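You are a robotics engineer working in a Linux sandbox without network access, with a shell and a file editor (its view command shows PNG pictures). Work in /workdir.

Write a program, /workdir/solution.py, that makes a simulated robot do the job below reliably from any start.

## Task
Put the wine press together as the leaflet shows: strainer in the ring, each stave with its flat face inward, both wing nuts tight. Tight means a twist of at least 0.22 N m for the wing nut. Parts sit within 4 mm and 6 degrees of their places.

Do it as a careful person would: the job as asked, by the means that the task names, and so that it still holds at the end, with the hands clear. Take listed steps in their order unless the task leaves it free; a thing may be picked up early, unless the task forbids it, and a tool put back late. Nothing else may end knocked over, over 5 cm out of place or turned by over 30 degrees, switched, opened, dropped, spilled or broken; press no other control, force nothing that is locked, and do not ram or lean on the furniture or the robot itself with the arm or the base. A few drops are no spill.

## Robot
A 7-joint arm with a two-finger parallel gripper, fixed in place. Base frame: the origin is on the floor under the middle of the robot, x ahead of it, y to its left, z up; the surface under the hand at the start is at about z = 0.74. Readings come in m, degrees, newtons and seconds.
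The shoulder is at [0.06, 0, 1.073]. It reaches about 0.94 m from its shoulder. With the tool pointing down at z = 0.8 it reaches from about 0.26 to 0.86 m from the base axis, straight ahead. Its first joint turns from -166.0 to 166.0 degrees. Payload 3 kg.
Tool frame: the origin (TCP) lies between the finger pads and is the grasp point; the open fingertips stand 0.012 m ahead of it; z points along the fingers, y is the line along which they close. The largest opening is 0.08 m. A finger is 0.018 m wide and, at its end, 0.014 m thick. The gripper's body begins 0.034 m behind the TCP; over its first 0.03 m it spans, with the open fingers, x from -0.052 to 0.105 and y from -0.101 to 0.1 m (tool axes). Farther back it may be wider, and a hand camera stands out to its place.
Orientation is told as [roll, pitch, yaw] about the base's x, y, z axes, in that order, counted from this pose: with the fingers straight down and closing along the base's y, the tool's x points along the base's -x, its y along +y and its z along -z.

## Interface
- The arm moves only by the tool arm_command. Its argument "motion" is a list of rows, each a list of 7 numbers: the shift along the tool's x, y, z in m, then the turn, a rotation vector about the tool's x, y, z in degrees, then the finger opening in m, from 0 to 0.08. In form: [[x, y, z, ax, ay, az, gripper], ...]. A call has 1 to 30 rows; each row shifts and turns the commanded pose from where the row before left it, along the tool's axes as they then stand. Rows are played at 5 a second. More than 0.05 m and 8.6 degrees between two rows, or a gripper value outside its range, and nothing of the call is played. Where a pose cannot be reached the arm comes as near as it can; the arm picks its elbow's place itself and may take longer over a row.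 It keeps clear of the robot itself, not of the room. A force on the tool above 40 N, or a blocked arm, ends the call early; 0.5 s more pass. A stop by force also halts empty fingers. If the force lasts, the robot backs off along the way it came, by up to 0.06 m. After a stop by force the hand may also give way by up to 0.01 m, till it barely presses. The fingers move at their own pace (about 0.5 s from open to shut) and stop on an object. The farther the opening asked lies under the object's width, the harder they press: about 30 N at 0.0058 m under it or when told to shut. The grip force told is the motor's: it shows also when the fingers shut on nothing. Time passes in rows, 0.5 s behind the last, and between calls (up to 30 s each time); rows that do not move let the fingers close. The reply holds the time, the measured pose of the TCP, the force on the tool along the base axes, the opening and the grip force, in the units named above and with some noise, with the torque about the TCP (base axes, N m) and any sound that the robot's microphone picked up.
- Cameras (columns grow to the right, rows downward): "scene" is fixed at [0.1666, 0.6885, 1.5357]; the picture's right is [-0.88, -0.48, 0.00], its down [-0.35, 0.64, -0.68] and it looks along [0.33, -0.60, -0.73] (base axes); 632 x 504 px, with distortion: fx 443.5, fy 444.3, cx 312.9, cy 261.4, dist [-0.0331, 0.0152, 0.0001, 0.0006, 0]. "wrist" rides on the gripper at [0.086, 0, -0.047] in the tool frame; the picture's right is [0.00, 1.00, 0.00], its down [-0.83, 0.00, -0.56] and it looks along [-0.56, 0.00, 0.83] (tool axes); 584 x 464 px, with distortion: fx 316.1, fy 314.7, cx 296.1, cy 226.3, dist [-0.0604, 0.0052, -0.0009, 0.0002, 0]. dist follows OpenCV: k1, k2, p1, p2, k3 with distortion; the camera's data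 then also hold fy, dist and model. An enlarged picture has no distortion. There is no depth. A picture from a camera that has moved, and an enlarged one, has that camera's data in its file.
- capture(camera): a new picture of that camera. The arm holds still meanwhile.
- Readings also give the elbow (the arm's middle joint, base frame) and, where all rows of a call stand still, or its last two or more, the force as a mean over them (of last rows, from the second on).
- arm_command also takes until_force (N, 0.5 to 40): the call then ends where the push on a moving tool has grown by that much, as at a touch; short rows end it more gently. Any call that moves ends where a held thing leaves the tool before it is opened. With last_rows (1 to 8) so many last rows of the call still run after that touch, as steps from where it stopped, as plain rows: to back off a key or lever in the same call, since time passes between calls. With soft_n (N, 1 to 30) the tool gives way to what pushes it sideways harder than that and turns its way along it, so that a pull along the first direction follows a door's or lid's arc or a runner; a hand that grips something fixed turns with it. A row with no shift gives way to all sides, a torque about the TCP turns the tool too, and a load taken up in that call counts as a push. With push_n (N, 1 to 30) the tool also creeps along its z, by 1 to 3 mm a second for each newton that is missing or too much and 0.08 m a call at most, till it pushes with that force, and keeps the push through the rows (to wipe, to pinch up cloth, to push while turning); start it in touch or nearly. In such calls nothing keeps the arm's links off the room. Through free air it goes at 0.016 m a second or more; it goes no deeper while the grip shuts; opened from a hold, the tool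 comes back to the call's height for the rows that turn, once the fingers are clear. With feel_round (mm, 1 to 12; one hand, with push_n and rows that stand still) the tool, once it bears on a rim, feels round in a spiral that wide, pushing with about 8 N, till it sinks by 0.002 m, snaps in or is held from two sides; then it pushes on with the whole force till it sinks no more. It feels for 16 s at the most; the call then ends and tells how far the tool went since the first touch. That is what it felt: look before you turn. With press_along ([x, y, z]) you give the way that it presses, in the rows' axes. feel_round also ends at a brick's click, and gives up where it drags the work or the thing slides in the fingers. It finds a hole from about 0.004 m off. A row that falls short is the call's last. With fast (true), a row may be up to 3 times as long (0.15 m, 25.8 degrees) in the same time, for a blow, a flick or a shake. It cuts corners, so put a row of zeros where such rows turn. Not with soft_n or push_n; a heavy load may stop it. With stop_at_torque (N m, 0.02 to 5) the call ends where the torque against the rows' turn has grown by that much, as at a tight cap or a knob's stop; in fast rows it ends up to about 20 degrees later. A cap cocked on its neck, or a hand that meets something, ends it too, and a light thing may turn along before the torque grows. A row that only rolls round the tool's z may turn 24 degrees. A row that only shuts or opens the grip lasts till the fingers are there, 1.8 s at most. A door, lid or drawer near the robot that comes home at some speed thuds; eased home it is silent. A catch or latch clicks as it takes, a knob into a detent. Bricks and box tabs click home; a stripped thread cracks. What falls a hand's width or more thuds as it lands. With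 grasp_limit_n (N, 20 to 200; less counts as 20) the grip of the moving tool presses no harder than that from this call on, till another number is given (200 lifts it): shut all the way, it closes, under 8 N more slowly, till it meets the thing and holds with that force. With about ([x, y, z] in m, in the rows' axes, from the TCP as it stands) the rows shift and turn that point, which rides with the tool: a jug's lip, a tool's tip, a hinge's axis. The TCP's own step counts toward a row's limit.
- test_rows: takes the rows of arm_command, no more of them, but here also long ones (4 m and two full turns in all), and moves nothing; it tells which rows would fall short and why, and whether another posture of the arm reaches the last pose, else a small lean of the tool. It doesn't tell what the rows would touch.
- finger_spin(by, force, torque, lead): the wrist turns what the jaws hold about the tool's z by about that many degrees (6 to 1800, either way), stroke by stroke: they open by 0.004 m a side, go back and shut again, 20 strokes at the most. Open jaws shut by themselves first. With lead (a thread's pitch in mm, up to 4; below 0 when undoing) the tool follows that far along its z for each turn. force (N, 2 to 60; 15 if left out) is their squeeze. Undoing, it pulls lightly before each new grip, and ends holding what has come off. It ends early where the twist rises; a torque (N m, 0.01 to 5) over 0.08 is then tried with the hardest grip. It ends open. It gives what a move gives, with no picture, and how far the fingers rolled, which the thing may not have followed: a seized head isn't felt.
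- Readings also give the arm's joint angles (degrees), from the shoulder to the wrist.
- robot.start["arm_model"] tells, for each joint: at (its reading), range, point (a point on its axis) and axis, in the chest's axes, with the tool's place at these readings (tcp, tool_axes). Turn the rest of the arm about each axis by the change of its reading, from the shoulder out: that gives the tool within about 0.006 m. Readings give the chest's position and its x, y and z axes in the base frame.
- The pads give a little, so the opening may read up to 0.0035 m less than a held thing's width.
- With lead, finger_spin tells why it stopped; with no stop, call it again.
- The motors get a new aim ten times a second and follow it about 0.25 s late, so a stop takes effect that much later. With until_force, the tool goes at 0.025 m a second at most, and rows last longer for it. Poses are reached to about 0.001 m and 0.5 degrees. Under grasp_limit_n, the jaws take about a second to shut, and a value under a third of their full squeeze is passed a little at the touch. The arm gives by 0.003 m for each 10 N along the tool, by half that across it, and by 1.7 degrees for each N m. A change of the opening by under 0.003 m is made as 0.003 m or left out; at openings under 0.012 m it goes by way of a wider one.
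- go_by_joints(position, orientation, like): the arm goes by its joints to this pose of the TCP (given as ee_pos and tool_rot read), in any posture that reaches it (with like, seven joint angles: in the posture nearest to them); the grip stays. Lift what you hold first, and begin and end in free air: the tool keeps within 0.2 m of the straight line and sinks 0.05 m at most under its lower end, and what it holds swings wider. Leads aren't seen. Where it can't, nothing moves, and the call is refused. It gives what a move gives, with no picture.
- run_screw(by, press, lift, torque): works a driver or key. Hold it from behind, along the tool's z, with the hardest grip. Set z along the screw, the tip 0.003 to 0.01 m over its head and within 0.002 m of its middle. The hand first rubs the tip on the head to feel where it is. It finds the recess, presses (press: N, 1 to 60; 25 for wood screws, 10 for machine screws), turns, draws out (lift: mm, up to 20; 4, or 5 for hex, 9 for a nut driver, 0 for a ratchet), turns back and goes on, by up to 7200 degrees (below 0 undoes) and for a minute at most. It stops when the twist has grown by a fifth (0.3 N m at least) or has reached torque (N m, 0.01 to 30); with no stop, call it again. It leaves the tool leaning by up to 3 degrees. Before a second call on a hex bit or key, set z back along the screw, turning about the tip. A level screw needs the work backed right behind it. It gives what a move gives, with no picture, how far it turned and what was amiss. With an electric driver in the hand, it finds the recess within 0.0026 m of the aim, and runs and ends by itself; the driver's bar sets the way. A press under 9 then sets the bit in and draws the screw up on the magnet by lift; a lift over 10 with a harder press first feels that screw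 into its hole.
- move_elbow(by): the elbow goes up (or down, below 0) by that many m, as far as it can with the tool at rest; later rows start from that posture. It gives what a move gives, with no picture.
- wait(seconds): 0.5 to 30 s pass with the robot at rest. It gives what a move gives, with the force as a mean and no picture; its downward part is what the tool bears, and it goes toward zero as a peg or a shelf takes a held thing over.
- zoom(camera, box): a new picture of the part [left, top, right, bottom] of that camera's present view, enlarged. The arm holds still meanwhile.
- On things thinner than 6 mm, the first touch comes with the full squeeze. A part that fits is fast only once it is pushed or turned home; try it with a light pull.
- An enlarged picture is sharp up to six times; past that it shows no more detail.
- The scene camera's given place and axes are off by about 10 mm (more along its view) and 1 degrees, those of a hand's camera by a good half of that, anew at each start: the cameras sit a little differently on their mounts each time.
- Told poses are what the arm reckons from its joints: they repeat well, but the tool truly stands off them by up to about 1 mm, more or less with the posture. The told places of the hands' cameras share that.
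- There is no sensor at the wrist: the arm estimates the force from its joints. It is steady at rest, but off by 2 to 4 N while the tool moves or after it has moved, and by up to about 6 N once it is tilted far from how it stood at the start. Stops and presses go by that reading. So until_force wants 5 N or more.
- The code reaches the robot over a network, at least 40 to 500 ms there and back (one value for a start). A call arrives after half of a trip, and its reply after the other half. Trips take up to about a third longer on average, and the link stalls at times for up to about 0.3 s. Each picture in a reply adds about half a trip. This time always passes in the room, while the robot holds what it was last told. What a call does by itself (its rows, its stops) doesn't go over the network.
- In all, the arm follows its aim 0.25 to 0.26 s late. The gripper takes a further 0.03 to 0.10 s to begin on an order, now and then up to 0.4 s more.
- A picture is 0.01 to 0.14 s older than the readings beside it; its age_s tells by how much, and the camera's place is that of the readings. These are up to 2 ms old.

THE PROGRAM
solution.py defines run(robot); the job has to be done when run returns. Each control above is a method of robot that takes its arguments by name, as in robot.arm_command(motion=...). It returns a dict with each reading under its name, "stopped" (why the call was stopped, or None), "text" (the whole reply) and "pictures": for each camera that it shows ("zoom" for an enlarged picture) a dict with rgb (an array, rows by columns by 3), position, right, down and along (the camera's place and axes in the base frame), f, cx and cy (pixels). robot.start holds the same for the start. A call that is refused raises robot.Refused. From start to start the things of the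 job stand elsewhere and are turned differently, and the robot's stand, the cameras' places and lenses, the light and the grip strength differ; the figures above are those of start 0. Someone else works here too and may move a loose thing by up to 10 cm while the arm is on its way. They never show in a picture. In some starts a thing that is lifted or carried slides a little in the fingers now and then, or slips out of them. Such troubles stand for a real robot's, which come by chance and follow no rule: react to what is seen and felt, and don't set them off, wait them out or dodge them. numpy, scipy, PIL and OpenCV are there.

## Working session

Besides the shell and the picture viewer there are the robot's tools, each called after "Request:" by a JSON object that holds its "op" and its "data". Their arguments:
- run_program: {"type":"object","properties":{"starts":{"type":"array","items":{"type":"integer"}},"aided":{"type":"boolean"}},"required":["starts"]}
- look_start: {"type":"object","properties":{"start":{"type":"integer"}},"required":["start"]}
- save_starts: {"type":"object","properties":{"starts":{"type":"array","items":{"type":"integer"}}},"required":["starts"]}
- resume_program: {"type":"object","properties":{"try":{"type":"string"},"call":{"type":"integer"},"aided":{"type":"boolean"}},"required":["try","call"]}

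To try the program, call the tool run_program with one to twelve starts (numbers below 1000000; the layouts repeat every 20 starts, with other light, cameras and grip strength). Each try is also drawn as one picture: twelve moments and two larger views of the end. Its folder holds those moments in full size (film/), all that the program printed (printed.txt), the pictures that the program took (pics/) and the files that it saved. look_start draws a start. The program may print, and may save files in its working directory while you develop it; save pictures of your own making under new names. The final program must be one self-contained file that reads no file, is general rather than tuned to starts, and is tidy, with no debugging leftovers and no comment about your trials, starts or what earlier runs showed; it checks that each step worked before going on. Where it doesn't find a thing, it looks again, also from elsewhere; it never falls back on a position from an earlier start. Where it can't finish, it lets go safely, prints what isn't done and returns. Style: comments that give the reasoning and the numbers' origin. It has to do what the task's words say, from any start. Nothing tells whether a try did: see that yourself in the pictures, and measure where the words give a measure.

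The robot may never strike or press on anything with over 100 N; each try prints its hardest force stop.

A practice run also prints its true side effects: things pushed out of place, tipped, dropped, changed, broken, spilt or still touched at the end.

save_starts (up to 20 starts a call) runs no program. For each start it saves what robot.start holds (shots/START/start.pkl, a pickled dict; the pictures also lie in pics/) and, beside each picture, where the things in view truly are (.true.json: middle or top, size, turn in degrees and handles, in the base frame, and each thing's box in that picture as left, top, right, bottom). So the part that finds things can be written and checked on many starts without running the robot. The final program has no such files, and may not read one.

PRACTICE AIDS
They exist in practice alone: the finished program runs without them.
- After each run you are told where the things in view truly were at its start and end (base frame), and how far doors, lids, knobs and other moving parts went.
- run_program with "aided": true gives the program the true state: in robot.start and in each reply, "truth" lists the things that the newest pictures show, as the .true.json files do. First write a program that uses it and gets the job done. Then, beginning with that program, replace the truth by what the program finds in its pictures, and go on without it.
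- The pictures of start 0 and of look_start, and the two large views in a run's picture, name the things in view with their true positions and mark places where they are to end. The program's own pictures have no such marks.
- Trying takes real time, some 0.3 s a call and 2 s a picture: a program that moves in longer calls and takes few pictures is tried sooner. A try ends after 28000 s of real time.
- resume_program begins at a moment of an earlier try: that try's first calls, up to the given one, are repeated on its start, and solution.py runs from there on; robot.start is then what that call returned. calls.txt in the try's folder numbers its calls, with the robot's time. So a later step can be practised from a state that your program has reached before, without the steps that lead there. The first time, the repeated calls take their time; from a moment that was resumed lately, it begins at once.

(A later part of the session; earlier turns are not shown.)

```bash
cd /workdir && ls && wc -l src/*.py && cat mk.sh && cat src/a_geometry.py
```

```text
__pycache__
bak
dev
mk.sh
mont.py
pics
runs
shots
solution.py
src
start0
v
   340 src/a_geometry.py
   258 src/b_vision.py
   224 src/c_arm.py
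   474 src/d_bench.py
   313 src/e_handler.py
   145 src/f_strays.py
   146 src/g_nuts.py
   113 src/h_job.py
  2013 total
#!/bin/sh
cd /workdir; cat src/[a-y]_*.py "$@" > solution.py; python3 -m py_compile solution.py
"""Assemble the wine press as its leaflet shows.

Order of the leaflet: ring into the pan, strainer into the ring, twice six staves,
hoop, crossbar, two wing nuts.

Every part is found by its colour and outline in a picture laid flat on the table, and
then measured by fitting a model of its edges to an enlarged wrist picture.  The same
fit tells how a part hangs in the fingers and whether it sits in its place afterwards.

Lengths are in metres and angles in degrees.  Poses are 4 x 4 matrices.  The sizes of the
parts were measured in enlarged pictures, those of the hand come from the robot's data.
"""
import contextlib
import copy
import functools
import heapq
import itertools

import cv2
import numpy as np
from scipy.optimize import least_squares
from scipy.spatial.transform import Rotation

# ---------------------------------------------------------------------------- poses

UP = np.array([0.0, 0.0, 1.0])


def shift(x=0.0, y=0.0, z=0.0):
    T = np.eye(4)
    T[:3, 3] = x, y, z
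    return T


def turn(x=0.0, y=0.0, z=0.0):
    """Rotation by a rotation vector."""
    T = np.eye(4)
    T[:3, :3] = cv2.Rodrigues(np.radians([x, y, z]))[0]
    return T


def step(d):
    """Six numbers, a shift and a rotation vector, as a pose."""
    return shift(*d[:3]) @ turn(*d[3:6])


def as_step(T):
    return np.r_[T[:3, 3], Rotation.from_matrix(T[:3, :3]).as_rotvec(degrees=True)]


def inv(T):
    return np.linalg.inv(T)


def apply(T, points):
    return np.asarray(points) @ T[:3, :3].T + T[:3, 3]


def at(T):
    return T[:3, 3].copy()


def norm(v):
    return np.linalg.norm(v, axis=-1)


def bearing(v):
    return np.degrees(np.arctan2(v[1], v[0]))


def heading(angle):
    """The level unit vector of a bearing."""
    a = np.radians(angle)
    return np.array([np.cos(a), np.sin(a), 0 * a]).T


def yaw_of(T):
    return bearing(T[:3, 0])


def lean_of(T):
    return np.degrees(np.arccos(np.clip(T[2, 2], -1, 1)))


def wrap(angle, period=360.0):
    return (angle + period / 2) % period - period / 2


def level(position, yaw=0.0):
    return shift(*position) @ turn(z=yaw)


def swung(T, point, angle):
    """A pose turned about the vertical through a point."""
    return level(point, angle) @ shift(*-point) @ T


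def hand_down(position, yaw, pitch=0.0):
    """Tool pose with the fingers down.  The camera is on the side opposite to yaw; a
    positive pitch lifts it, and at 34 degrees it looks straight down."""
    return level(position, yaw) @ turn(y=pitch) @ turn(y=180)


# --------------------------------------------------------------------------- shapes

SKIN = 0.0002   # solids shrink by this in sight tests, so that they do not hide their own edges


def steps(a, b, spacing):
    return np.linspace(a, b, 2 + int(np.max(np.abs(b - a)) / spacing))


def line_points(a, b, spacing):
    n = max(2, int(norm(b - a) / spacing))
    share = (np.arange(n) + 1) / (n + 1)
    return np.c_[a + np.outer(share, b - a), np.tile((b - a) / norm(b - a), (n, 1))]


class Shape:
    """A profile drawn out along z.  edges says which of its edges show in pictures
    ("all", "top" or None); a shape that is not solid hides nothing."""

    def __init__(self, z0, z1, pose, edges, solid):
        self.z0, self.z1, self.edges, self.solid = z0, z1, edges, solid
        self.pose = np.eye(4) if pose is None else pose

    def heights(self):
        return {"all": (self.z0, self.z1), "top": (self.z1,)}[self.edges]

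    def between_ends(self, P, D):
        """The stretch of each ray P + t D, 0 < t < 1, between the shape's two ends."""
        ends = (np.array([[self.z0 + SKIN], [self.z1 - SKIN]]) - P[:, 2]) / (D[:, 2] + 1e-12)
        return np.maximum(ends.min(0), 0), np.minimum(ends.max(0), 1)

    def distance(self, P):
        """Signed distance of points; beside corners it errs on the small side."""
        side = self.profile_distance(P[..., :2])
        end = np.maximum(self.z0 - P[..., 2], P[..., 2] - self.z1)
        return np.hypot(np.maximum(side, 0), np.maximum(end, 0)) + np.minimum(np.maximum(side, end), 0)

    def surface(self, spacing):
        """Points all over the surface, in the axes of the part that the shape belongs to."""
        rim = self.rim(spacing)
        spans = [steps(lo, hi, spacing) for lo, hi in zip(rim.min(0), rim.max(0))]
        face = np.array(list(itertools.product(*spans)))
        face = face[self.profile_distance(face) < -0.001]
        layers = [(rim, z) for z in steps(self.z0, self.z1, spacing)] + [(face, self.z0), (face, self.z1)]
        return apply(self.pose, np.vstack([np.c_[xy, np.full(len(xy), z)] for xy, z in layers]))


class Prism(Shape):
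    """Corners run anticlockwise; a solid prism has to be convex."""

    def __init__(self, corners, z0, z1, pose=None, edges="all", solid=True):
        super().__init__(z0, z1, pose, edges, solid)
        self.corners = np.array(corners, float)
        sides = np.roll(self.corners, -1, 0) - self.corners
        self.normals = sides[:, ::-1] * [1, -1] / norm(sides)[:, None]
        self.offsets = (self.normals * self.corners).sum(1)

    def profile_distance(self, xy):
        return (xy @ self.normals.T - self.offsets).max(-1)

    def rim(self, spacing):
        return np.vstack([steps(a, b, spacing)[1:] for a, b in zip(self.corners, np.roll(self.corners, -1, 0))])

    def blocks(self, P, D):
        first, last = self.between_ends(P, D)
        rate = D[:, :2] @ self.normals.T + 1e-12
        cross = (self.offsets - SKIN - P[:, :2] @ self.normals.T) / rate
        return (np.maximum(first, np.where(rate < 0, cross, 0).max(1))
                < np.minimum(last, np.where(rate > 0, cross, 1).min(1)))

    def outline(self, eye, spacing):
        lines = []
        for a, b in zip(self.corners, np.roll(self.corners, -1, 0)):
            lines += [(np.r_[a, z], np.r_[b, z]) for z in self.heights()]
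            if self.edges == "all":
                lines.append((np.r_[a, self.z0], np.r_[a, self.z1]))
        return np.vstack([line_points(a, b, spacing) for a, b in lines])


class Tube(Shape):
    def __init__(self, inner, outer, z0, z1, pose=None, edges="all", solid=True):
        super().__init__(z0, z1, pose, edges, solid)
        self.inner, self.outer = inner, outer

    def profile_distance(self, xy):
        r = norm(xy)
        return np.maximum(r - self.outer, self.inner - r) if self.inner else r - self.outer

    def rim(self, spacing):
        angles = np.linspace(0, 360, max(8, int(2 * np.pi * self.outer / spacing)), endpoint=False)
        return self.outer * heading(angles)[:, :2]

    def blocks(self, P, D):
        first, last = self.between_ends(P, D)
        speed = (D[:, :2] ** 2).sum(1) + 1e-12
        nearest = np.clip(-(P[:, :2] * D[:, :2]).sum(1) / speed, first, last)
        r_first, r_near, r_last = (norm(P[:, :2] + t[:, None] * D[:, :2]) for t in (first, nearest, last))
        return (first < last) & (r_near < self.outer - SKIN) & (np.maximum(r_first, r_last) > self.inner + SKIN)

    def outline(self, eye, spacing):
        rows = []
        for r, z in itertools.product([r for r in (self.inner, self.outer) if r], self.heights()):
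            a = np.linspace(0, 2 * np.pi, max(12, int(2 * np.pi * r / spacing)), endpoint=False)
            rows.append(np.c_[r * np.cos(a), r * np.sin(a), z + 0 * a, -np.sin(a), np.cos(a), 0 * a])
        if self.edges == "all" and norm(eye[:2]) > 1.5 * self.outer:
            for side in (-1, 1):   # the two lines where the sight grazes the mantle
                a = np.arctan2(eye[1], eye[0]) + side * np.arccos(self.outer / norm(eye[:2]))
                xy = self.outer * np.array([np.cos(a), np.sin(a)])
                rows.append(line_points(np.r_[xy, self.z0], np.r_[xy, self.z1], spacing))
        return np.vstack(rows)


def box(x0, x1, y0, y1, z0, z1, **options):
    return Prism([(x0, y0), (x1, y0), (x1, y1), (x0, y1)], z0, z1, **options)


def place(shapes, pose):
    """A body: a list of (shape, the shape's pose)."""
    return [(shape, pose @ shape.pose) for shape in shapes]


def moved(body, T):
    return [(shape, T @ pose) for shape, pose in body]


def surface(shapes, spacing=0.007):
    """The spacing is under the width of the thinnest things that stand about: studs and handle."""
    return np.vstack([shape.surface(spacing) for shape in shapes if shape.solid])


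def hidden(points, eye, body):
    out = np.zeros(len(points), bool)
    for shape, pose in body:
        if shape.solid:
            back = inv(pose)
            P = apply(back, points)
            out |= shape.blocks(P, apply(back, eye) - P)
    return out


def distance(points, body):
    return np.min([shape.distance(apply(inv(pose), points)) for shape, pose in body if shape.solid],
                  axis=0, initial=np.inf)


# ---------------------------------------------------------------------------- parts
# A part's origin is the middle of its underside, with z up as it sits in the press.

SIDEWAYS = turn(x=90)   # for profiles drawn in x and z

# Pan: x runs through the posts, and the spout is at -y.
PAN_FLOOR, PAN_RIM, POST_X, POST_SHOULDER, STUD_TOP = 0.045, 0.0577, 0.104, 0.172, 0.196
SPOUT = (0.0, -0.095, 0.042)
PAN = [Tube(0.0818, 0.0871, 0.036, PAN_RIM, edges="top"), Tube(0, 0.085, 0.0, PAN_FLOOR, edges=None),
       box(-0.006, 0.006, -0.11, -0.085, 0.025, 0.05, edges=None)]
for half in (turn(), turn(z=180)):
    PAN += [box(0.085, 0.117, -0.0125, 0.0125, 0.036, 0.0485, pose=half, edges="top"),
            Tube(0, 0.007, 0.047, POST_SHOULDER, pose=half @ shift(POST_X)),
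            Tube(0, 0.004, POST_SHOULDER - 0.001, STUD_TOP - 0.001, pose=half @ shift(POST_X), edges=None),
            Tube(0, 0.003, POST_SHOULDER, STUD_TOP, pose=half @ shift(POST_X), edges="top")]
    for corner in (half @ turn(z=45), half @ turn(z=135)):   # a foot, and a lug that centres the ring
        PAN += [box(0.06, 0.1, -0.008, 0.008, 0, 0.036, pose=corner, edges=None),
                box(0.0695, 0.076, -0.005, 0.005, 0.04, PAN_RIM, pose=corner, edges=None)]
STUD = [Tube(0, 0.004, -0.009, -0.001), Tube(0, 0.003, -0.002, 0, edges="top")]   # from its tip down

# Ring: twelve slots, the first on x.  Of bright metal only the top face shows, since the
# sides mirror the table.
RING_IN, RING_OUT, RING_HEIGHT, SLOT_RADIUS, SLOT_FLOOR = 0.0473, 0.068, 0.02, 0.057, 0.004
SLOTS = [turn(z=30 * k) @ shift(SLOT_RADIUS, 0, SLOT_FLOOR) for k in range(12)]
RING = [Tube(RING_IN, RING_OUT, 0, RING_HEIGHT, edges="top")]
RING += [box(-0.00516, 0.00516, -0.01216, 0.01216, 0, RING_HEIGHT - SLOT_FLOOR, pose=slot, edges="top", solid=False)
         for slot in SLOTS]

KNOB_TOP = 0.032
STRAINER = [Tube(0, 0.0463, 0, 0.004, edges="top"), Tube(0, 0.0045, 0.003, 0.019, edges=None),
            Tube(0, 0.009, 0.018, KNOB_TOP, edges="top")]

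# Stave: the flat face is at -x; the other face is stepped back at both ends.
STAVE_LENGTH, TENON, HOOP_STEP = 0.105, 0.0162, 0.0902
STAVE = [box(-0.005, 0.005, -0.0119, 0.0119, 0, STAVE_LENGTH, edges=None),
         box(0, 0.008, -0.0119, 0.0119, TENON, HOOP_STEP, edges=None),
         Prism([(-0.005, 0), (0.005, 0), (0.005, TENON), (0.008, TENON), (0.008, HOOP_STEP), (0.005, HOOP_STEP),
                (0.005, STAVE_LENGTH), (-0.005, STAVE_LENGTH)], -0.0119, 0.0119, pose=SIDEWAYS, solid=False)]

RACK_TOP = 0.0217
RACK_HOLES = [shift(0.052 * (i - 1), 0.056 * (j - 1.5), 0.006) for i in range(3) for j in range(4)]
RACK = [box(-0.072, 0.072, -0.1092, 0.1092, 0, RACK_TOP)]
RACK += [box(-0.0055, 0.0055, -0.0125, 0.0125, 0, RACK_TOP - 0.006, pose=hole, edges="top", solid=False)
         for hole in RACK_HOLES]

# Hoop: its inner edges are chamfered.
HOOP_IN, HOOP_OUT, HOOP_HEIGHT = 0.0635, 0.0684, 0.018
HOOP = [Tube(0.0647, HOOP_OUT, 0, HOOP_HEIGHT), Tube(HOOP_IN, 0.066, 0.002, HOOP_HEIGHT - 0.002, edges=None)]

# Crossbar with its pressing plate, spindle and handle; the bar and the handle run along x.
BAR_BOTTOM, BAR_TOP, HANDLE_HEIGHT = 0.032, 0.046, 0.118
ALONG_HANDLE = shift(z=HANDLE_HEIGHT) @ turn(y=90)
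CROSSBAR = [box(-0.118, 0.118, -0.015, 0.015, BAR_BOTTOM, BAR_TOP), Tube(0, 0.049, 0, 0.011, edges="top"),
            Tube(0, 0.012, 0.01, 0.058, edges=None), Tube(0, 0.006, 0.05, 0.11, edges=None),
            Tube(0, 0.01, 0.106, 0.126, edges="top"), Tube(0, 0.004, -0.05, 0.05, pose=ALONG_HANDLE, edges=None),
            Tube(0, 0.007, 0.047, 0.065, pose=ALONG_HANDLE), Tube(0, 0.007, -0.065, -0.047, pose=ALONG_HANDLE)]
CROSSBAR += [Tube(0, 0.0048, 0, BAR_TOP, pose=shift(x), edges="top", solid=False) for x in (-POST_X, POST_X)]

# Wing nut: the wings lie in x and z.  Their outer edges are parallel, which makes a grip.
HUB_RADIUS, HUB_HEIGHT, WING_REACH, WING_MIDDLE, WING_HALF = 0.0096, 0.012, 0.0228, 0.018, 0.0022
WING = [(0.008, 0.002), (0.0139, 0.004), (0.0229, 0.0142), (0.0227, 0.0216), (0.019, 0.0249), (0.012, 0.0219),
        (0.008, 0.012)]
NUT = [Tube(0.004, HUB_RADIUS, 0, HUB_HEIGHT)]
NUT += [Prism(WING, -WING_HALF, WING_HALF, pose=half @ SIDEWAYS) for half in (turn(), turn(z=180))]

# The leaflet's stands, 0.415 m wide and 0.265 m tall, with x running back from the foot.  The printed
# side leans back by 0.14 m, the blank side by 0.04 m; each gets 15 mm of margin.
STAND_FOOT = [box(0, 0.12, -0.2075, 0.2075, 0, 0.01)]
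BEHIND_FOOT = [box(0.12, 1, -1, 1, 0, 0.01)]
STANDS = {printed: [Prism([(-0.015, 0), (0.2, 0), (0.2, 0.28), (setback - 0.015, 0.28)], -0.222, 0.222, pose=SIDEWAYS)]
          for printed, setback in ((True, 0.14), (False, 0.04))}

FINGERTIP = 0.012   # ahead of the TCP


def hand_shapes(opening):
    """The hand in tool axes: fingers, body, the housing at -x, the camera, the wrist."""
    shapes = []
    for half in (turn(), turn(z=180)):
        shapes += [box(-0.009, 0.009, opening / 2, opening / 2 + 0.014, -0.008, FINGERTIP, pose=half),
                   box(-0.011, 0.011, opening / 2 + 0.006, opening / 2 + 0.028, -0.036, -0.007, pose=half)]
    return shapes + [box(-0.0175, 0.0175, -0.101, 0.101, -0.055, -0.034),
                     box(-0.028, 0.028, -0.101, 0.101, -0.105, -0.055),
                     box(-0.052, -0.02, -0.025, 0.025, -0.1, -0.045),
                     box(0.07, 0.105, -0.02, 0.02, -0.07, -0.034), box(0.02, 0.08, -0.008, 0.008, -0.09, -0.055),
                     Tube(0, 0.05, -0.26, -0.1)]


@functools.cache
def hand_points(opening):
    shapes = hand_shapes(opening)
    return np.vstack([surface(shapes[:-1]), surface(shapes[-1:], 0.015)])
```

```bash
cd /workdir && cat src/b_vision.py src/c_arm.py
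```

```text
# --------------------------------------------------------------------------- vision

class Picture:
    """A picture with its camera's pose.  correction is what the calibration found wrong
    with the told pose, as a step in the camera's own axes."""

    def __init__(self, data, correction=(0,) * 6):
        u, _, v = np.linalg.svd(np.column_stack([data["right"], data["down"], data["along"]]))
        self.told = shift(*data["position"])
        self.told[:3, :3] = u @ v
        self.focal = np.array([data["f"], data.get("fy", data["f"])])
        self.centre = np.array([data["cx"], data["cy"]])
        self.dist = data.get("dist")
        self.size = np.array(data["rgb"].shape[1::-1])
        # Logarithms make steps of colour independent of the exposure; 16 keeps the grain
        # of dark places down.
        self.log = np.log(cv2.GaussianBlur(data["rgb"].astype(np.float32), (0, 0), 0.7) + 16)
        self.screen = []   # the hand, where it stands before the lens
        self.correct(correction)

    def correct(self, correction):
        self.pose = self.told @ step(correction)
        self.eye = at(self.pose)

    def project(self, points):
        X = (np.asarray(points) - self.eye) @ self.pose[:3, :3]
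        x = X[..., :2] / np.maximum(X[..., 2:], 1e-3)
        if self.dist is not None:
            k1, k2, p1, p2, _ = self.dist
            u, v = x[..., :1], x[..., 1:]
            r = np.minimum(u * u + v * v, 2.0)   # the polynomial is void outside the picture
            x = x * (1 + k1 * r + k2 * r * r) + np.concatenate(
                [2 * p1 * u * v + p2 * (r + 2 * u * u), p1 * (r + 2 * v * v) + 2 * p2 * u * v], -1).clip(-0.01, 0.01)
        return x * self.focal + self.centre

    def inside(self, pixels, margin=2):
        return np.all((pixels > margin) & (pixels < self.size - 1 - margin), axis=-1)

    def sample(self, pixels):
        grid = np.clip(pixels, -10, 5000).astype(np.float32)
        return cv2.remap(self.log, grid[..., 0], grid[..., 1], cv2.INTER_LINEAR, borderMode=cv2.BORDER_REPLICATE)

    def pixel_size(self, point):
        return norm(point - self.eye) / self.focal[0]


def chroma(log):
    """Red over green and green over blue."""
    return np.stack([log[..., 0] - log[..., 1], log[..., 1] - log[..., 2]], -1)


def material(name, tint):
    """How much a chroma, counted from the table's, is that of a material (0 to 1).  The red
    paint lies near (0.7, -0.1), oak and the rack near (0.1, 0.25), and the grey of steel and
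    card near (-0.17, -0.05)."""
    red, yellow = tint[..., 0], tint[..., 1]
    if name == "red":
        return np.clip((red - yellow - 0.15) / 0.2, 0, 1)
    if name == "wood":
        return np.clip((yellow - 0.1) / 0.12, 0, 1) * np.clip((0.5 - red) / 0.15, 0, 1)
    return np.clip((-red - 0.04) / 0.07, 0, 1) * np.clip((0.16 - yellow) / 0.08, 0, 1)


def flat_view(picture, centre, reach, cell):
    """The colours on a level square round centre, where it is seen, and the cells' places."""
    span = np.arange(-int(reach / cell), int(reach / cell) + 1) * cell
    points = np.stack([*np.meshgrid(span, span), np.zeros((len(span),) * 2)], -1) + centre
    pixels = picture.project(points)
    seen = picture.inside(pixels)
    if picture.screen:
        seen[seen] = ~hidden(points[seen], picture.eye, picture.screen)
    return picture.sample(pixels), seen, points


class Stencil:
    """What a thing looks like from above: its material inside its section at some height, and
    none in a band round that.  period is the turn after which the section repeats, and within
    the body blind it may look like anything."""

    def __init__(self, body, height, colour, period, blind=(), cell=0.003):
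        self.height, self.colour = height, colour
        size = max(norm(apply(pose @ inv(shape.pose), shape.surface(0.01))[:, :2]).max() for shape, pose in body)
        self.cell = min(cell, size / 16)
        self.reach = size + 5 * self.cell
        self.yaws = np.arange(0, period, np.degrees(2.5 * self.cell / size)) if period else [0.0]
        span = np.arange(-int(self.reach / self.cell), int(self.reach / self.cell) + 1) * self.cell
        grid = np.stack([*np.meshgrid(span, span), np.full((len(span),) * 2, height)], -1)
        self.kernels = []
        for yaw in self.yaws:
            turned = apply(turn(z=-yaw), grid)
            d = np.where(distance(turned, blind) < 0, np.inf, distance(turned, body)) / self.cell
            inner, band = d < 0, (d > 2) & (d < 5)
            self.kernels.append((inner / inner.sum() - band / band.sum()).astype(np.float32))

    def matches(self, picture, table_chroma, centre, radius, count=3):
        """The best (score, pose) within radius of a point of the table; 1 is a perfect score."""
        colours, seen, points = flat_view(picture, centre + UP * self.height, radius + self.reach, self.cell)
        # What is out of sight speaks neither for nor against a match.
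        found = np.where(seen, material(self.colour, chroma(colours) - table_chroma), 0.3).astype(np.float32)
        scores = np.array([cv2.filter2D(found, -1, kernel) for kernel in self.kernels])
        best, which = scores.max(0), scores.argmax(0)
        best[norm(points[..., :2] - centre[:2]) > radius] = -1
        out = []
        for _ in range(count):
            index = np.unravel_index(best.argmax(), best.shape)
            out.append((float(best[index]), level([*points[index][:2], centre[2]], self.yaws[which[index]])))
            best[norm(points - points[index]) < 0.7 * self.reach] = -1
        return out


FAINTEST_EDGE = 0.04   # change of log colour per pixel; the grain of the wood stays under it
FEWEST_POINTS = 12     # of an outline; fewer would fit anywhere


def contrast(change):
    """The size of a step of log colour.  Shadows change all channels alike, so chroma counts extra."""
    return np.hypot(norm(change), 2 * norm(chroma(change)))


class Edges:
    """The edges of a body that a picture should show: points, and their normals in the picture."""

    def __init__(self, picture, body, others=()):
        self.picture = picture
        spacing = 7 * picture.pixel_size(at(body[0][1]))
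        rows = []
        for shape, pose in body:
            if shape.edges:
                local = shape.outline(apply(inv(pose), picture.eye), spacing)
                rows.append(np.c_[apply(pose, local[:, :3]), local[:, 3:] @ pose[:3, :3].T])
        points, tangents = np.hsplit(np.vstack(rows), 2)
        pixels = picture.project(points)
        along = picture.project(points + 1e-4 * tangents) - pixels
        # An edge that points at the camera shows too little of itself.
        keep = picture.inside(pixels, 4) & (norm(along) > 0.25e-4 / picture.pixel_size(points))
        keep[keep] = ~hidden(points[keep], picture.eye, [*body, *others, *picture.screen])
        self.points, self.pixels = points[keep], pixels[keep]
        self.along = along[keep] / norm(along[keep])[:, None]
        self.normals = self.along[:, ::-1] * [1, -1]

    def strengths(self, reach):
        """Offsets along the normals, in half pixels, and the step of colour at each."""
        offsets = np.arange(-2 * int(reach) - 3, 2 * int(reach) + 4) / 2
        across = self.pixels[:, None] + offsets[:, None] * self.normals[:, None]
        colours = sum(self.picture.sample(across + k * self.along[:, None]) for k in (-2, 0, 2)) / 3
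        return offsets[1:-1], contrast(colours[:, 2:] - colours[:, :-2])

    def nearest(self, reach):
        """The offset of the clearest step near each point, and whether there is one."""
        offsets, g = self.strengths(reach)
        peak = (g[:, 1:-1] >= g[:, :-2]) & (g[:, 1:-1] >= g[:, 2:])
        i = np.argmax(np.sqrt(g[:, 1:-1]) * peak * np.exp(-0.5 * (offsets[1:-1] / reach) ** 2), 1) + 1
        k = np.arange(len(g))
        before, top, after = g[k, i - 1], g[k, i], g[k, i + 1]
        fine = np.clip((before - after) / (before - 2 * top + after - 1e-9), -1, 1) / 4
        return offsets[i] + fine, peak[k, i - 1] & (top > FAINTEST_EDGE)

    def borne_out(self):
        """For each point, whether the picture shows a step within 0.35 mm or a pixel of it."""
        limit = max(1.0, 0.00035 / self.picture.pixel_size(self.points[0]))
        offsets, found = self.nearest(2.5 * limit)
        return found & (np.abs(offsets) < limit)

    def slopes(self, frame, spread):
        """How far the points move along their normals for a hundredth of each spread, per spread."""
        columns = []
        for d in np.diag(spread)[spread > 0]:
            there = self.picture.project(apply(frame @ step(d / 100) @ inv(frame), self.points))
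            columns.append(100 * ((there - self.pixels) * self.normals).sum(1))
        return np.column_stack(columns)


def best_guess(views, frame, spread, width):
    """Try a cloud of motions, narrowed round the best again and again, and return the one that
    lays most points of the views' edges on steps of colour."""
    slopes = np.vstack([edges.slopes(frame, spread) for edges in views])
    reach = min(60.0, 2 * width * np.percentile(norm(slopes), 90) + 3)
    offsets, g = zip(*(edges.strengths(reach) for edges in views))
    offsets, g = offsets[0], np.vstack(g)
    g = (g / (g + 2 * FAINTEST_EDGE)).astype(np.float32)
    random = np.random.default_rng(0)
    dof, rows = slopes.shape[1], np.arange(len(g))
    parents = np.zeros((1, dof))
    while True:
        blur = 0.2 * width * np.median(norm(slopes))
        cloud = parents[random.integers(len(parents), size=1200)] + width * random.normal(size=(1200, dof))
        cloud = np.vstack([parents, cloud])
        wide = cv2.dilate(g, np.ones((1, 2 * int(blur) + 1)))
        wide = cv2.GaussianBlur(wide, (0, 1), max(blur, 0.5), sigmaY=0.01)
        index = np.clip(np.rint(2 * (cloud @ slopes.T - offsets[0])), 0, len(offsets) - 1).astype(int)
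        score = wide[rows, index].mean(1) - 0.002 * (cloud ** 2).sum(1)
        parents = cloud[np.argsort(-score)[:20]]
        if blur < 0.4:
            return parents[0]
        width *= 0.4


def fit(pictures, body, frame, spread, others=()):
    """The motion that lays a body's edges on the pictures, and the agreement then: the share of
    its visible edges that they show.

    spread says how far the body may be off: a shift and a turn in the axes of frame, with
    zeros for what is known."""
    spread = np.array(spread, float)
    total = np.zeros(np.count_nonzero(spread))

    def motion():
        d = np.zeros(6)
        d[spread > 0] = total * spread[spread > 0]
        return frame @ step(d) @ inv(frame)

    def views():
        seen = [Edges(picture, moved(body, motion()), others) for picture in pictures]
        return [edges for edges in seen if len(edges.points) >= FEWEST_POINTS]

    for width in (1.0, 0.3):
        if seen := views():
            total = total + best_guess(seen, frame, spread, width)
    for reach in (3.0, 2.0, 1.5):
        if not (seen := views()):
            return np.eye(4), 0.0
        offsets, found = np.hstack([edges.nearest(reach) for edges in seen])
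        slopes = np.vstack([edges.slopes(frame, spread) for edges in seen])[found > 0]
        offsets, change = offsets[found > 0], np.zeros(len(total))
        for _ in range(5):   # least squares that gives little weight to far points
            weighted = slopes.T / (1 + (3 * (offsets - slopes @ change) / reach) ** 2)
            change = np.linalg.solve(weighted @ slopes + 2 * np.eye(len(total)), weighted @ offsets - 2 * total)
        total = total + change
    borne = [edges.borne_out() for edges in views()]
    return motion(), float(np.concatenate(borne).mean()) if borne else 0.0


def solve_camera(pictures, shapes, poses, height):
    """The camera's correction and the pose of a level thing, from pictures of it in which it seemed
    to have the given poses.  height is what is told of the table."""
    marks = []
    for picture, pose in zip(pictures, poses):
        edges = Edges(picture, place(shapes, pose))
        offsets, found = edges.nearest(2)
        pixels = edges.pixels + offsets[:, None] * edges.normals
        marks.append((apply(inv(pose), edges.points[found]), pixels[found], edges.normals[found]))
    guess = level([*at(poses[0])[:2], height], yaw_of(poses[0]))
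    # Likely sizes: the mount's error as the robot's data give it, the thing's pose, and what
    # the arm's own reckoning is off by in each view.
    scale = np.r_[[0.005] * 3, [0.7] * 3, 0.01, 0.01, 0.002, 0, 0, 5, [0.0004] * 3 * len(pictures)]

    def misses(x):
        values, out = x * scale, [x]
        for picture, (points, pixels, normals), wander in zip(pictures, marks, values[12:].reshape(-1, 3)):
            picture.correct(values[:6])
            there = picture.project(apply(guess @ step(values[6:12]), points) + wander)
            out.append(np.arctan(((there - pixels) * normals).sum(1)))
        return np.concatenate(out)

    best = least_squares(misses, np.zeros(len(scale))).x * scale
    return best[:6], guess @ step(best[6:12]), np.abs(best[12:]).max()


# ------------------------------------------------------------------------------ arm

class Trouble(Exception):
    """A step did not work out."""


class Stuck(Trouble):
    """There is no way to do a step as things lie."""


ROW_SHIFT, ROW_TURN = 0.045, 8.0   # a little under what a row may do
SHOULDER = np.array([0.06, 0.0, 1.073])
WRIST, WRIST_OFFSET = 0.207, 0.088   # of the last joint: behind the TCP, and off the forearm's end
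UPPER_ARM, FOREARM = 0.3266, 0.3928   # from joint to joint
FOREARM_KINK = 12.1   # between that line and the axis about which the forearm rolls
STRETCH = 0.215, 0.714   # from the shoulder to the forearm's end, with the elbow folded and straight
LANDING = 0.003   # the arm ignores the last millimetre of an aim, unless a longer row leads there


def between(A, B, share):
    T = A @ turn(*(share * as_step(inv(A) @ B)[3:]))
    T[:3, 3] = at(A) + share * (at(B) - at(A))
    return T


def line(A, B, pace=ROW_SHIFT):
    """Poses from A to B, one for each row."""
    d = as_step(inv(A) @ B)
    n = int(np.ceil(max(norm(d[:3]) / pace, norm(d[3:]) / ROW_TURN, 1)))
    return [between(A, B, (i + 1) / n) for i in range(n)]


def polar(T):
    """Bearing, radius and height of a tool pose from the shoulder, then its yaw and its lean as
    counted from that bearing.  The last joint allows yaws from -119 to 209 degrees."""
    d, ahead, back = at(T) - SHOULDER, -T[:3, 0], -T[:3, 2]
    way = bearing(d)
    yaw = bearing(ahead - (back + UP) * ahead[2] / (1 + back[2]))   # with the lean taken out
    lean = np.degrees(np.arccos(min(back[2], 1))) * heading(bearing(back) + 90 - way)
    return np.array([way, np.hypot(d[0], d[1]), d[2], wrap(yaw - way - 45) + 45, lean[0], lean[1]])


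def from_polar(p):
    return level(SHOULDER, p[0]) @ shift(p[1], 0, p[2]) @ turn(p[4], p[5]) @ turn(z=p[3]) @ turn(y=180)


def arc(A, B):
    """Poses from A to B round the robot's base, which is the way the joints like to go."""
    a, b = polar(A), polar(B)
    for n in itertools.count(1):
        poses = [from_polar(a + (b - a) * i / n) for i in range(n + 1)]
        if all(len(line(*pair)) == 1 for pair in zip(poses, poses[1:])):
            return poses[1:]


def posture(tool):
    """With the whole arm in one plane: its stretch, the bend of the wrist and the turn of the last joint."""
    x, y, z = (at(tool) - SHOULDER) @ tool[:3, :3]
    end = np.array([z - WRIST, np.hypot(x, y) - WRIST_OFFSET])
    length = norm(end)
    cosine = (length ** 2 + FOREARM ** 2 - UPPER_ARM ** 2) / (2 * length * FOREARM)
    bend = bearing(end) - np.degrees(np.arccos(np.clip(cosine, -1, 1))) - FOREARM_KINK
    return length, bend, wrap(bearing([-x, y]) + 45) - 45


def strain(tool):
    """A cost for leaning and for coming near the ends of the arm's range; beyond them it is infinite.
    The wrist bends back to -33 degrees, but the elbow swings out before that."""
    (length, bend, spin), (*_, yaw, lean_x, lean_y) = posture(tool), polar(tool)
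    slack = min((length - STRETCH[0]) / 0.06, (STRETCH[1] - length) / 0.03, (bend + 18) / 25,
                (165 - abs(yaw - 45)) / 25, (170 - abs(spin + 45)) / 25)
    return 10 * max(0, 1 - slack) ** 2 + 0.1 * np.hypot(lean_x, lean_y) if slack > 0 else np.inf


def turning(A, B):
    """About how many degrees the tool turns on the way from A to B."""
    return norm((polar(A) - polar(B))[3:])


def raised(tool, height):
    """The pose at another height, drawn toward the shoulder where the arm would not reach it."""
    tool = shift(z=height - tool[2, 3]) @ tool
    while posture(tool)[0] > STRETCH[1]:
        tool = shift(*-0.002 * heading(polar(tool)[0])) @ tool
    return tool


def drawn_in(tool, radius):
    """The pose with the same turn and height, no farther out than a radius."""
    way, out, *_ = polar(tool)
    return shift(*min(0, radius - out) * heading(way)) @ tool


class Arm:
    """Moves the tool by poses of the base frame, and takes wrist pictures."""

    def __init__(self, robot):
        self.robot = robot
        self.bias = np.zeros(3)          # from the told tool to the frame of the wrist pictures
        self.correction = np.zeros(6)
        self.opening = 0.08
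        self.note(robot.start)
        self.aim = self.pose             # the commanded pose, which the rows count from
        self.mount = inv(self.pose) @ Picture(robot.start["pictures"]["wrist"]).told
        self.lens = Picture(robot.start["pictures"]["wrist"])

    def note(self, reply):
        self.reply = reply
        self.pose = shift(*(np.array(reply["ee_pos"]) + self.bias))
        self.pose[:3, :3] = Rotation.from_euler("xyz", reply["tool_rot"], degrees=True).as_matrix()
        self.pose = self.pose @ turn(y=180)
        self.width = reply["gripper_width"]
        self.force = np.array(reply["contact_force"])

    def rows(self, poses):
        return [[*map(float, as_step(inv(A) @ B)), float(self.opening)] for A, B in zip([self.aim, *poses], poses)]

    def play(self, poses, **options):
        """Go through the poses; False if the call was stopped on the way."""
        for first in range(0, len(poses), 30):
            part = poses[first:first + 30]
            self.note(self.robot.arm_command(motion=self.rows(part), **options))
            miss = as_step(inv(part[-1]) @ self.pose)
            if self.reply["stopped"] or norm(miss[:3]) > 0.008 or norm(miss[3:]) > 3:
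                self.aim = self.pose
                return False
            self.aim = part[-1]
        return True

    def reaches(self, poses):
        few = poses[::-1][::1 + len(poses) // 30][::-1]
        try:
            return "would fall short" not in self.robot.test_rows(motion=self.rows(few))
        except self.robot.Refused:
            return False

    def follow(self, poses, must=True):
        """Go through free air.  False if that is out of reach, unless it must not be."""
        poses = [self.aim, *poses]
        last = norm(at(poses[-1]) - at(poses[-2]))
        if last > 2 * LANDING:
            poses.insert(-1, between(poses[-2], poses[-1], 1 - LANDING / last))
        arrived = self.play(poses[1:])
        if not arrived and (must or self.reply["stopped"]):
            raise Trouble(f"the arm did not get to its aim ({self.reply['stopped'] or 'out of reach'})")
        # Rounding in the rows adds up, and a load makes the arm sag; half of what is seen
        # of both is taken into the aim, the other half being noise.
        self.aim = between(self.aim, self.pose, 0.5)
        return arrived

    def go(self, *poses, pace=ROW_SHIFT):
        self.follow([p for A, B in zip([self.aim, *poses], poses) for p in line(A, B, pace)])

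    def feel(self, pose, force=6.0):
        """Go slowly toward a pose; True if the tool met something on the way.  The force reading
        wanders by a few newtons, so a touch counts only if it comes again at once."""
        while True:
            start = at(self.aim)
            way = line(self.aim, pose, LANDING if norm(at(pose) - start) < 0.03 else 0.005)
            if self.play(way, until_force=force):
                return False
            if norm(at(pose) - start) - norm(at(pose) - at(self.pose)) < 0.0012:
                return True

    def grip(self, opening, limit=200):
        self.opening = opening
        self.play([self.aim], grasp_limit_n=limit)
        # A thing that shifts between the closing fingers ends the call early.
        any(self.play([self.aim, self.aim]) for _ in range(3))

    def rest(self):
        """Let the arm settle: a picture may be older than the readings by a seventh of a second."""
        self.play([self.aim, self.aim])

    def is_twisted(self):
        """The arm picks its elbow's place itself, and in time it wanders to the side, toward the
        things on the table and the ends of the joints."""
        joints, wrist = self.reply["joint angles"], apply(self.pose, [0, 0, -WRIST]) - SHOULDER
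        sideways = (np.array(self.reply["elbow"]) - SHOULDER) @ heading(bearing(wrist) + 90)
        return abs(sideways) > 0.1 or max(abs(joints[0] - bearing(wrist)), abs(joints[2])) > 45

    def untwist(self, goal):
        """Go to a pose by the joints, with the elbow up.  The tool may sink by 0.05 m on the way."""
        way, _, _, yaw, *_ = polar(goal)
        orientation = Rotation.from_matrix((goal @ turn(y=180))[:3, :3]).as_euler("xyz", degrees=True)
        self.note(self.robot.go_by_joints(position=(at(goal) - self.bias).tolist(), orientation=orientation.tolist(),
                                          like=[float(way), 0, 0, 110, 0, 70, float(-yaw)]))
        self.aim = self.pose

    def match_frames(self, pictures):
        """The told places of tool and camera differ by the mount, which turns with the tool, and
        by a millimetre or so that does not.  Pictures at several turns tell the two apart."""
        turns = np.vstack([np.c_[np.eye(3), picture.tool[:3, :3]] for picture in pictures])
        gaps = np.concatenate([at(picture.told) - at(picture.tool) for picture in pictures])
        bias, self.mount[:3, 3] = np.split(np.linalg.lstsq(turns, gaps)[0], 2)
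        self.bias = self.bias + bias
        self.pose, self.aim = shift(*bias) @ self.pose, shift(*bias) @ self.aim

    def view(self, target, yaw, pitch, height, sight=(0, 0, 1)):
        """The tool pose at some height that has a point on a line of sight, given in the camera's axes."""
        eye = hand_down([0, 0, height], yaw, pitch) @ self.mount
        ray = eye[:3, :3] @ sight
        seen = at(eye) + ray * (target[2] - eye[2, 3]) / min(ray[2], -0.1)
        return hand_down(target - seen + UP * height, yaw, pitch)

    def picture(self, points=None):
        """A wrist picture, enlarged so that it just shows the points."""
        if points is None:
            data = self.robot.capture(camera="wrist")["pictures"]["wrist"]
        else:
            self.lens.told = self.pose @ self.mount
            self.lens.correct(self.correction)
            pixels, size = self.lens.project(points).clip(0, self.lens.size), self.lens.size
            # Past six times an enlargement shows no more detail.
            half = size / 2 * np.clip((np.ptp(pixels, axis=0) / size).max(), 1 / 6, 0.98)
            middle = np.clip((pixels.min(0) + pixels.max(0)) / 2, half, size - half)
            data = self.robot.zoom(camera="wrist", box=[int(v) for v in (*(middle - half), *(middle + half))])
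            data = data["pictures"]["zoom"]
        picture = Picture(data, self.correction)
        picture.tool = self.pose
        picture.screen = place(hand_shapes(self.width)[:4], self.pose)
        return picture
```

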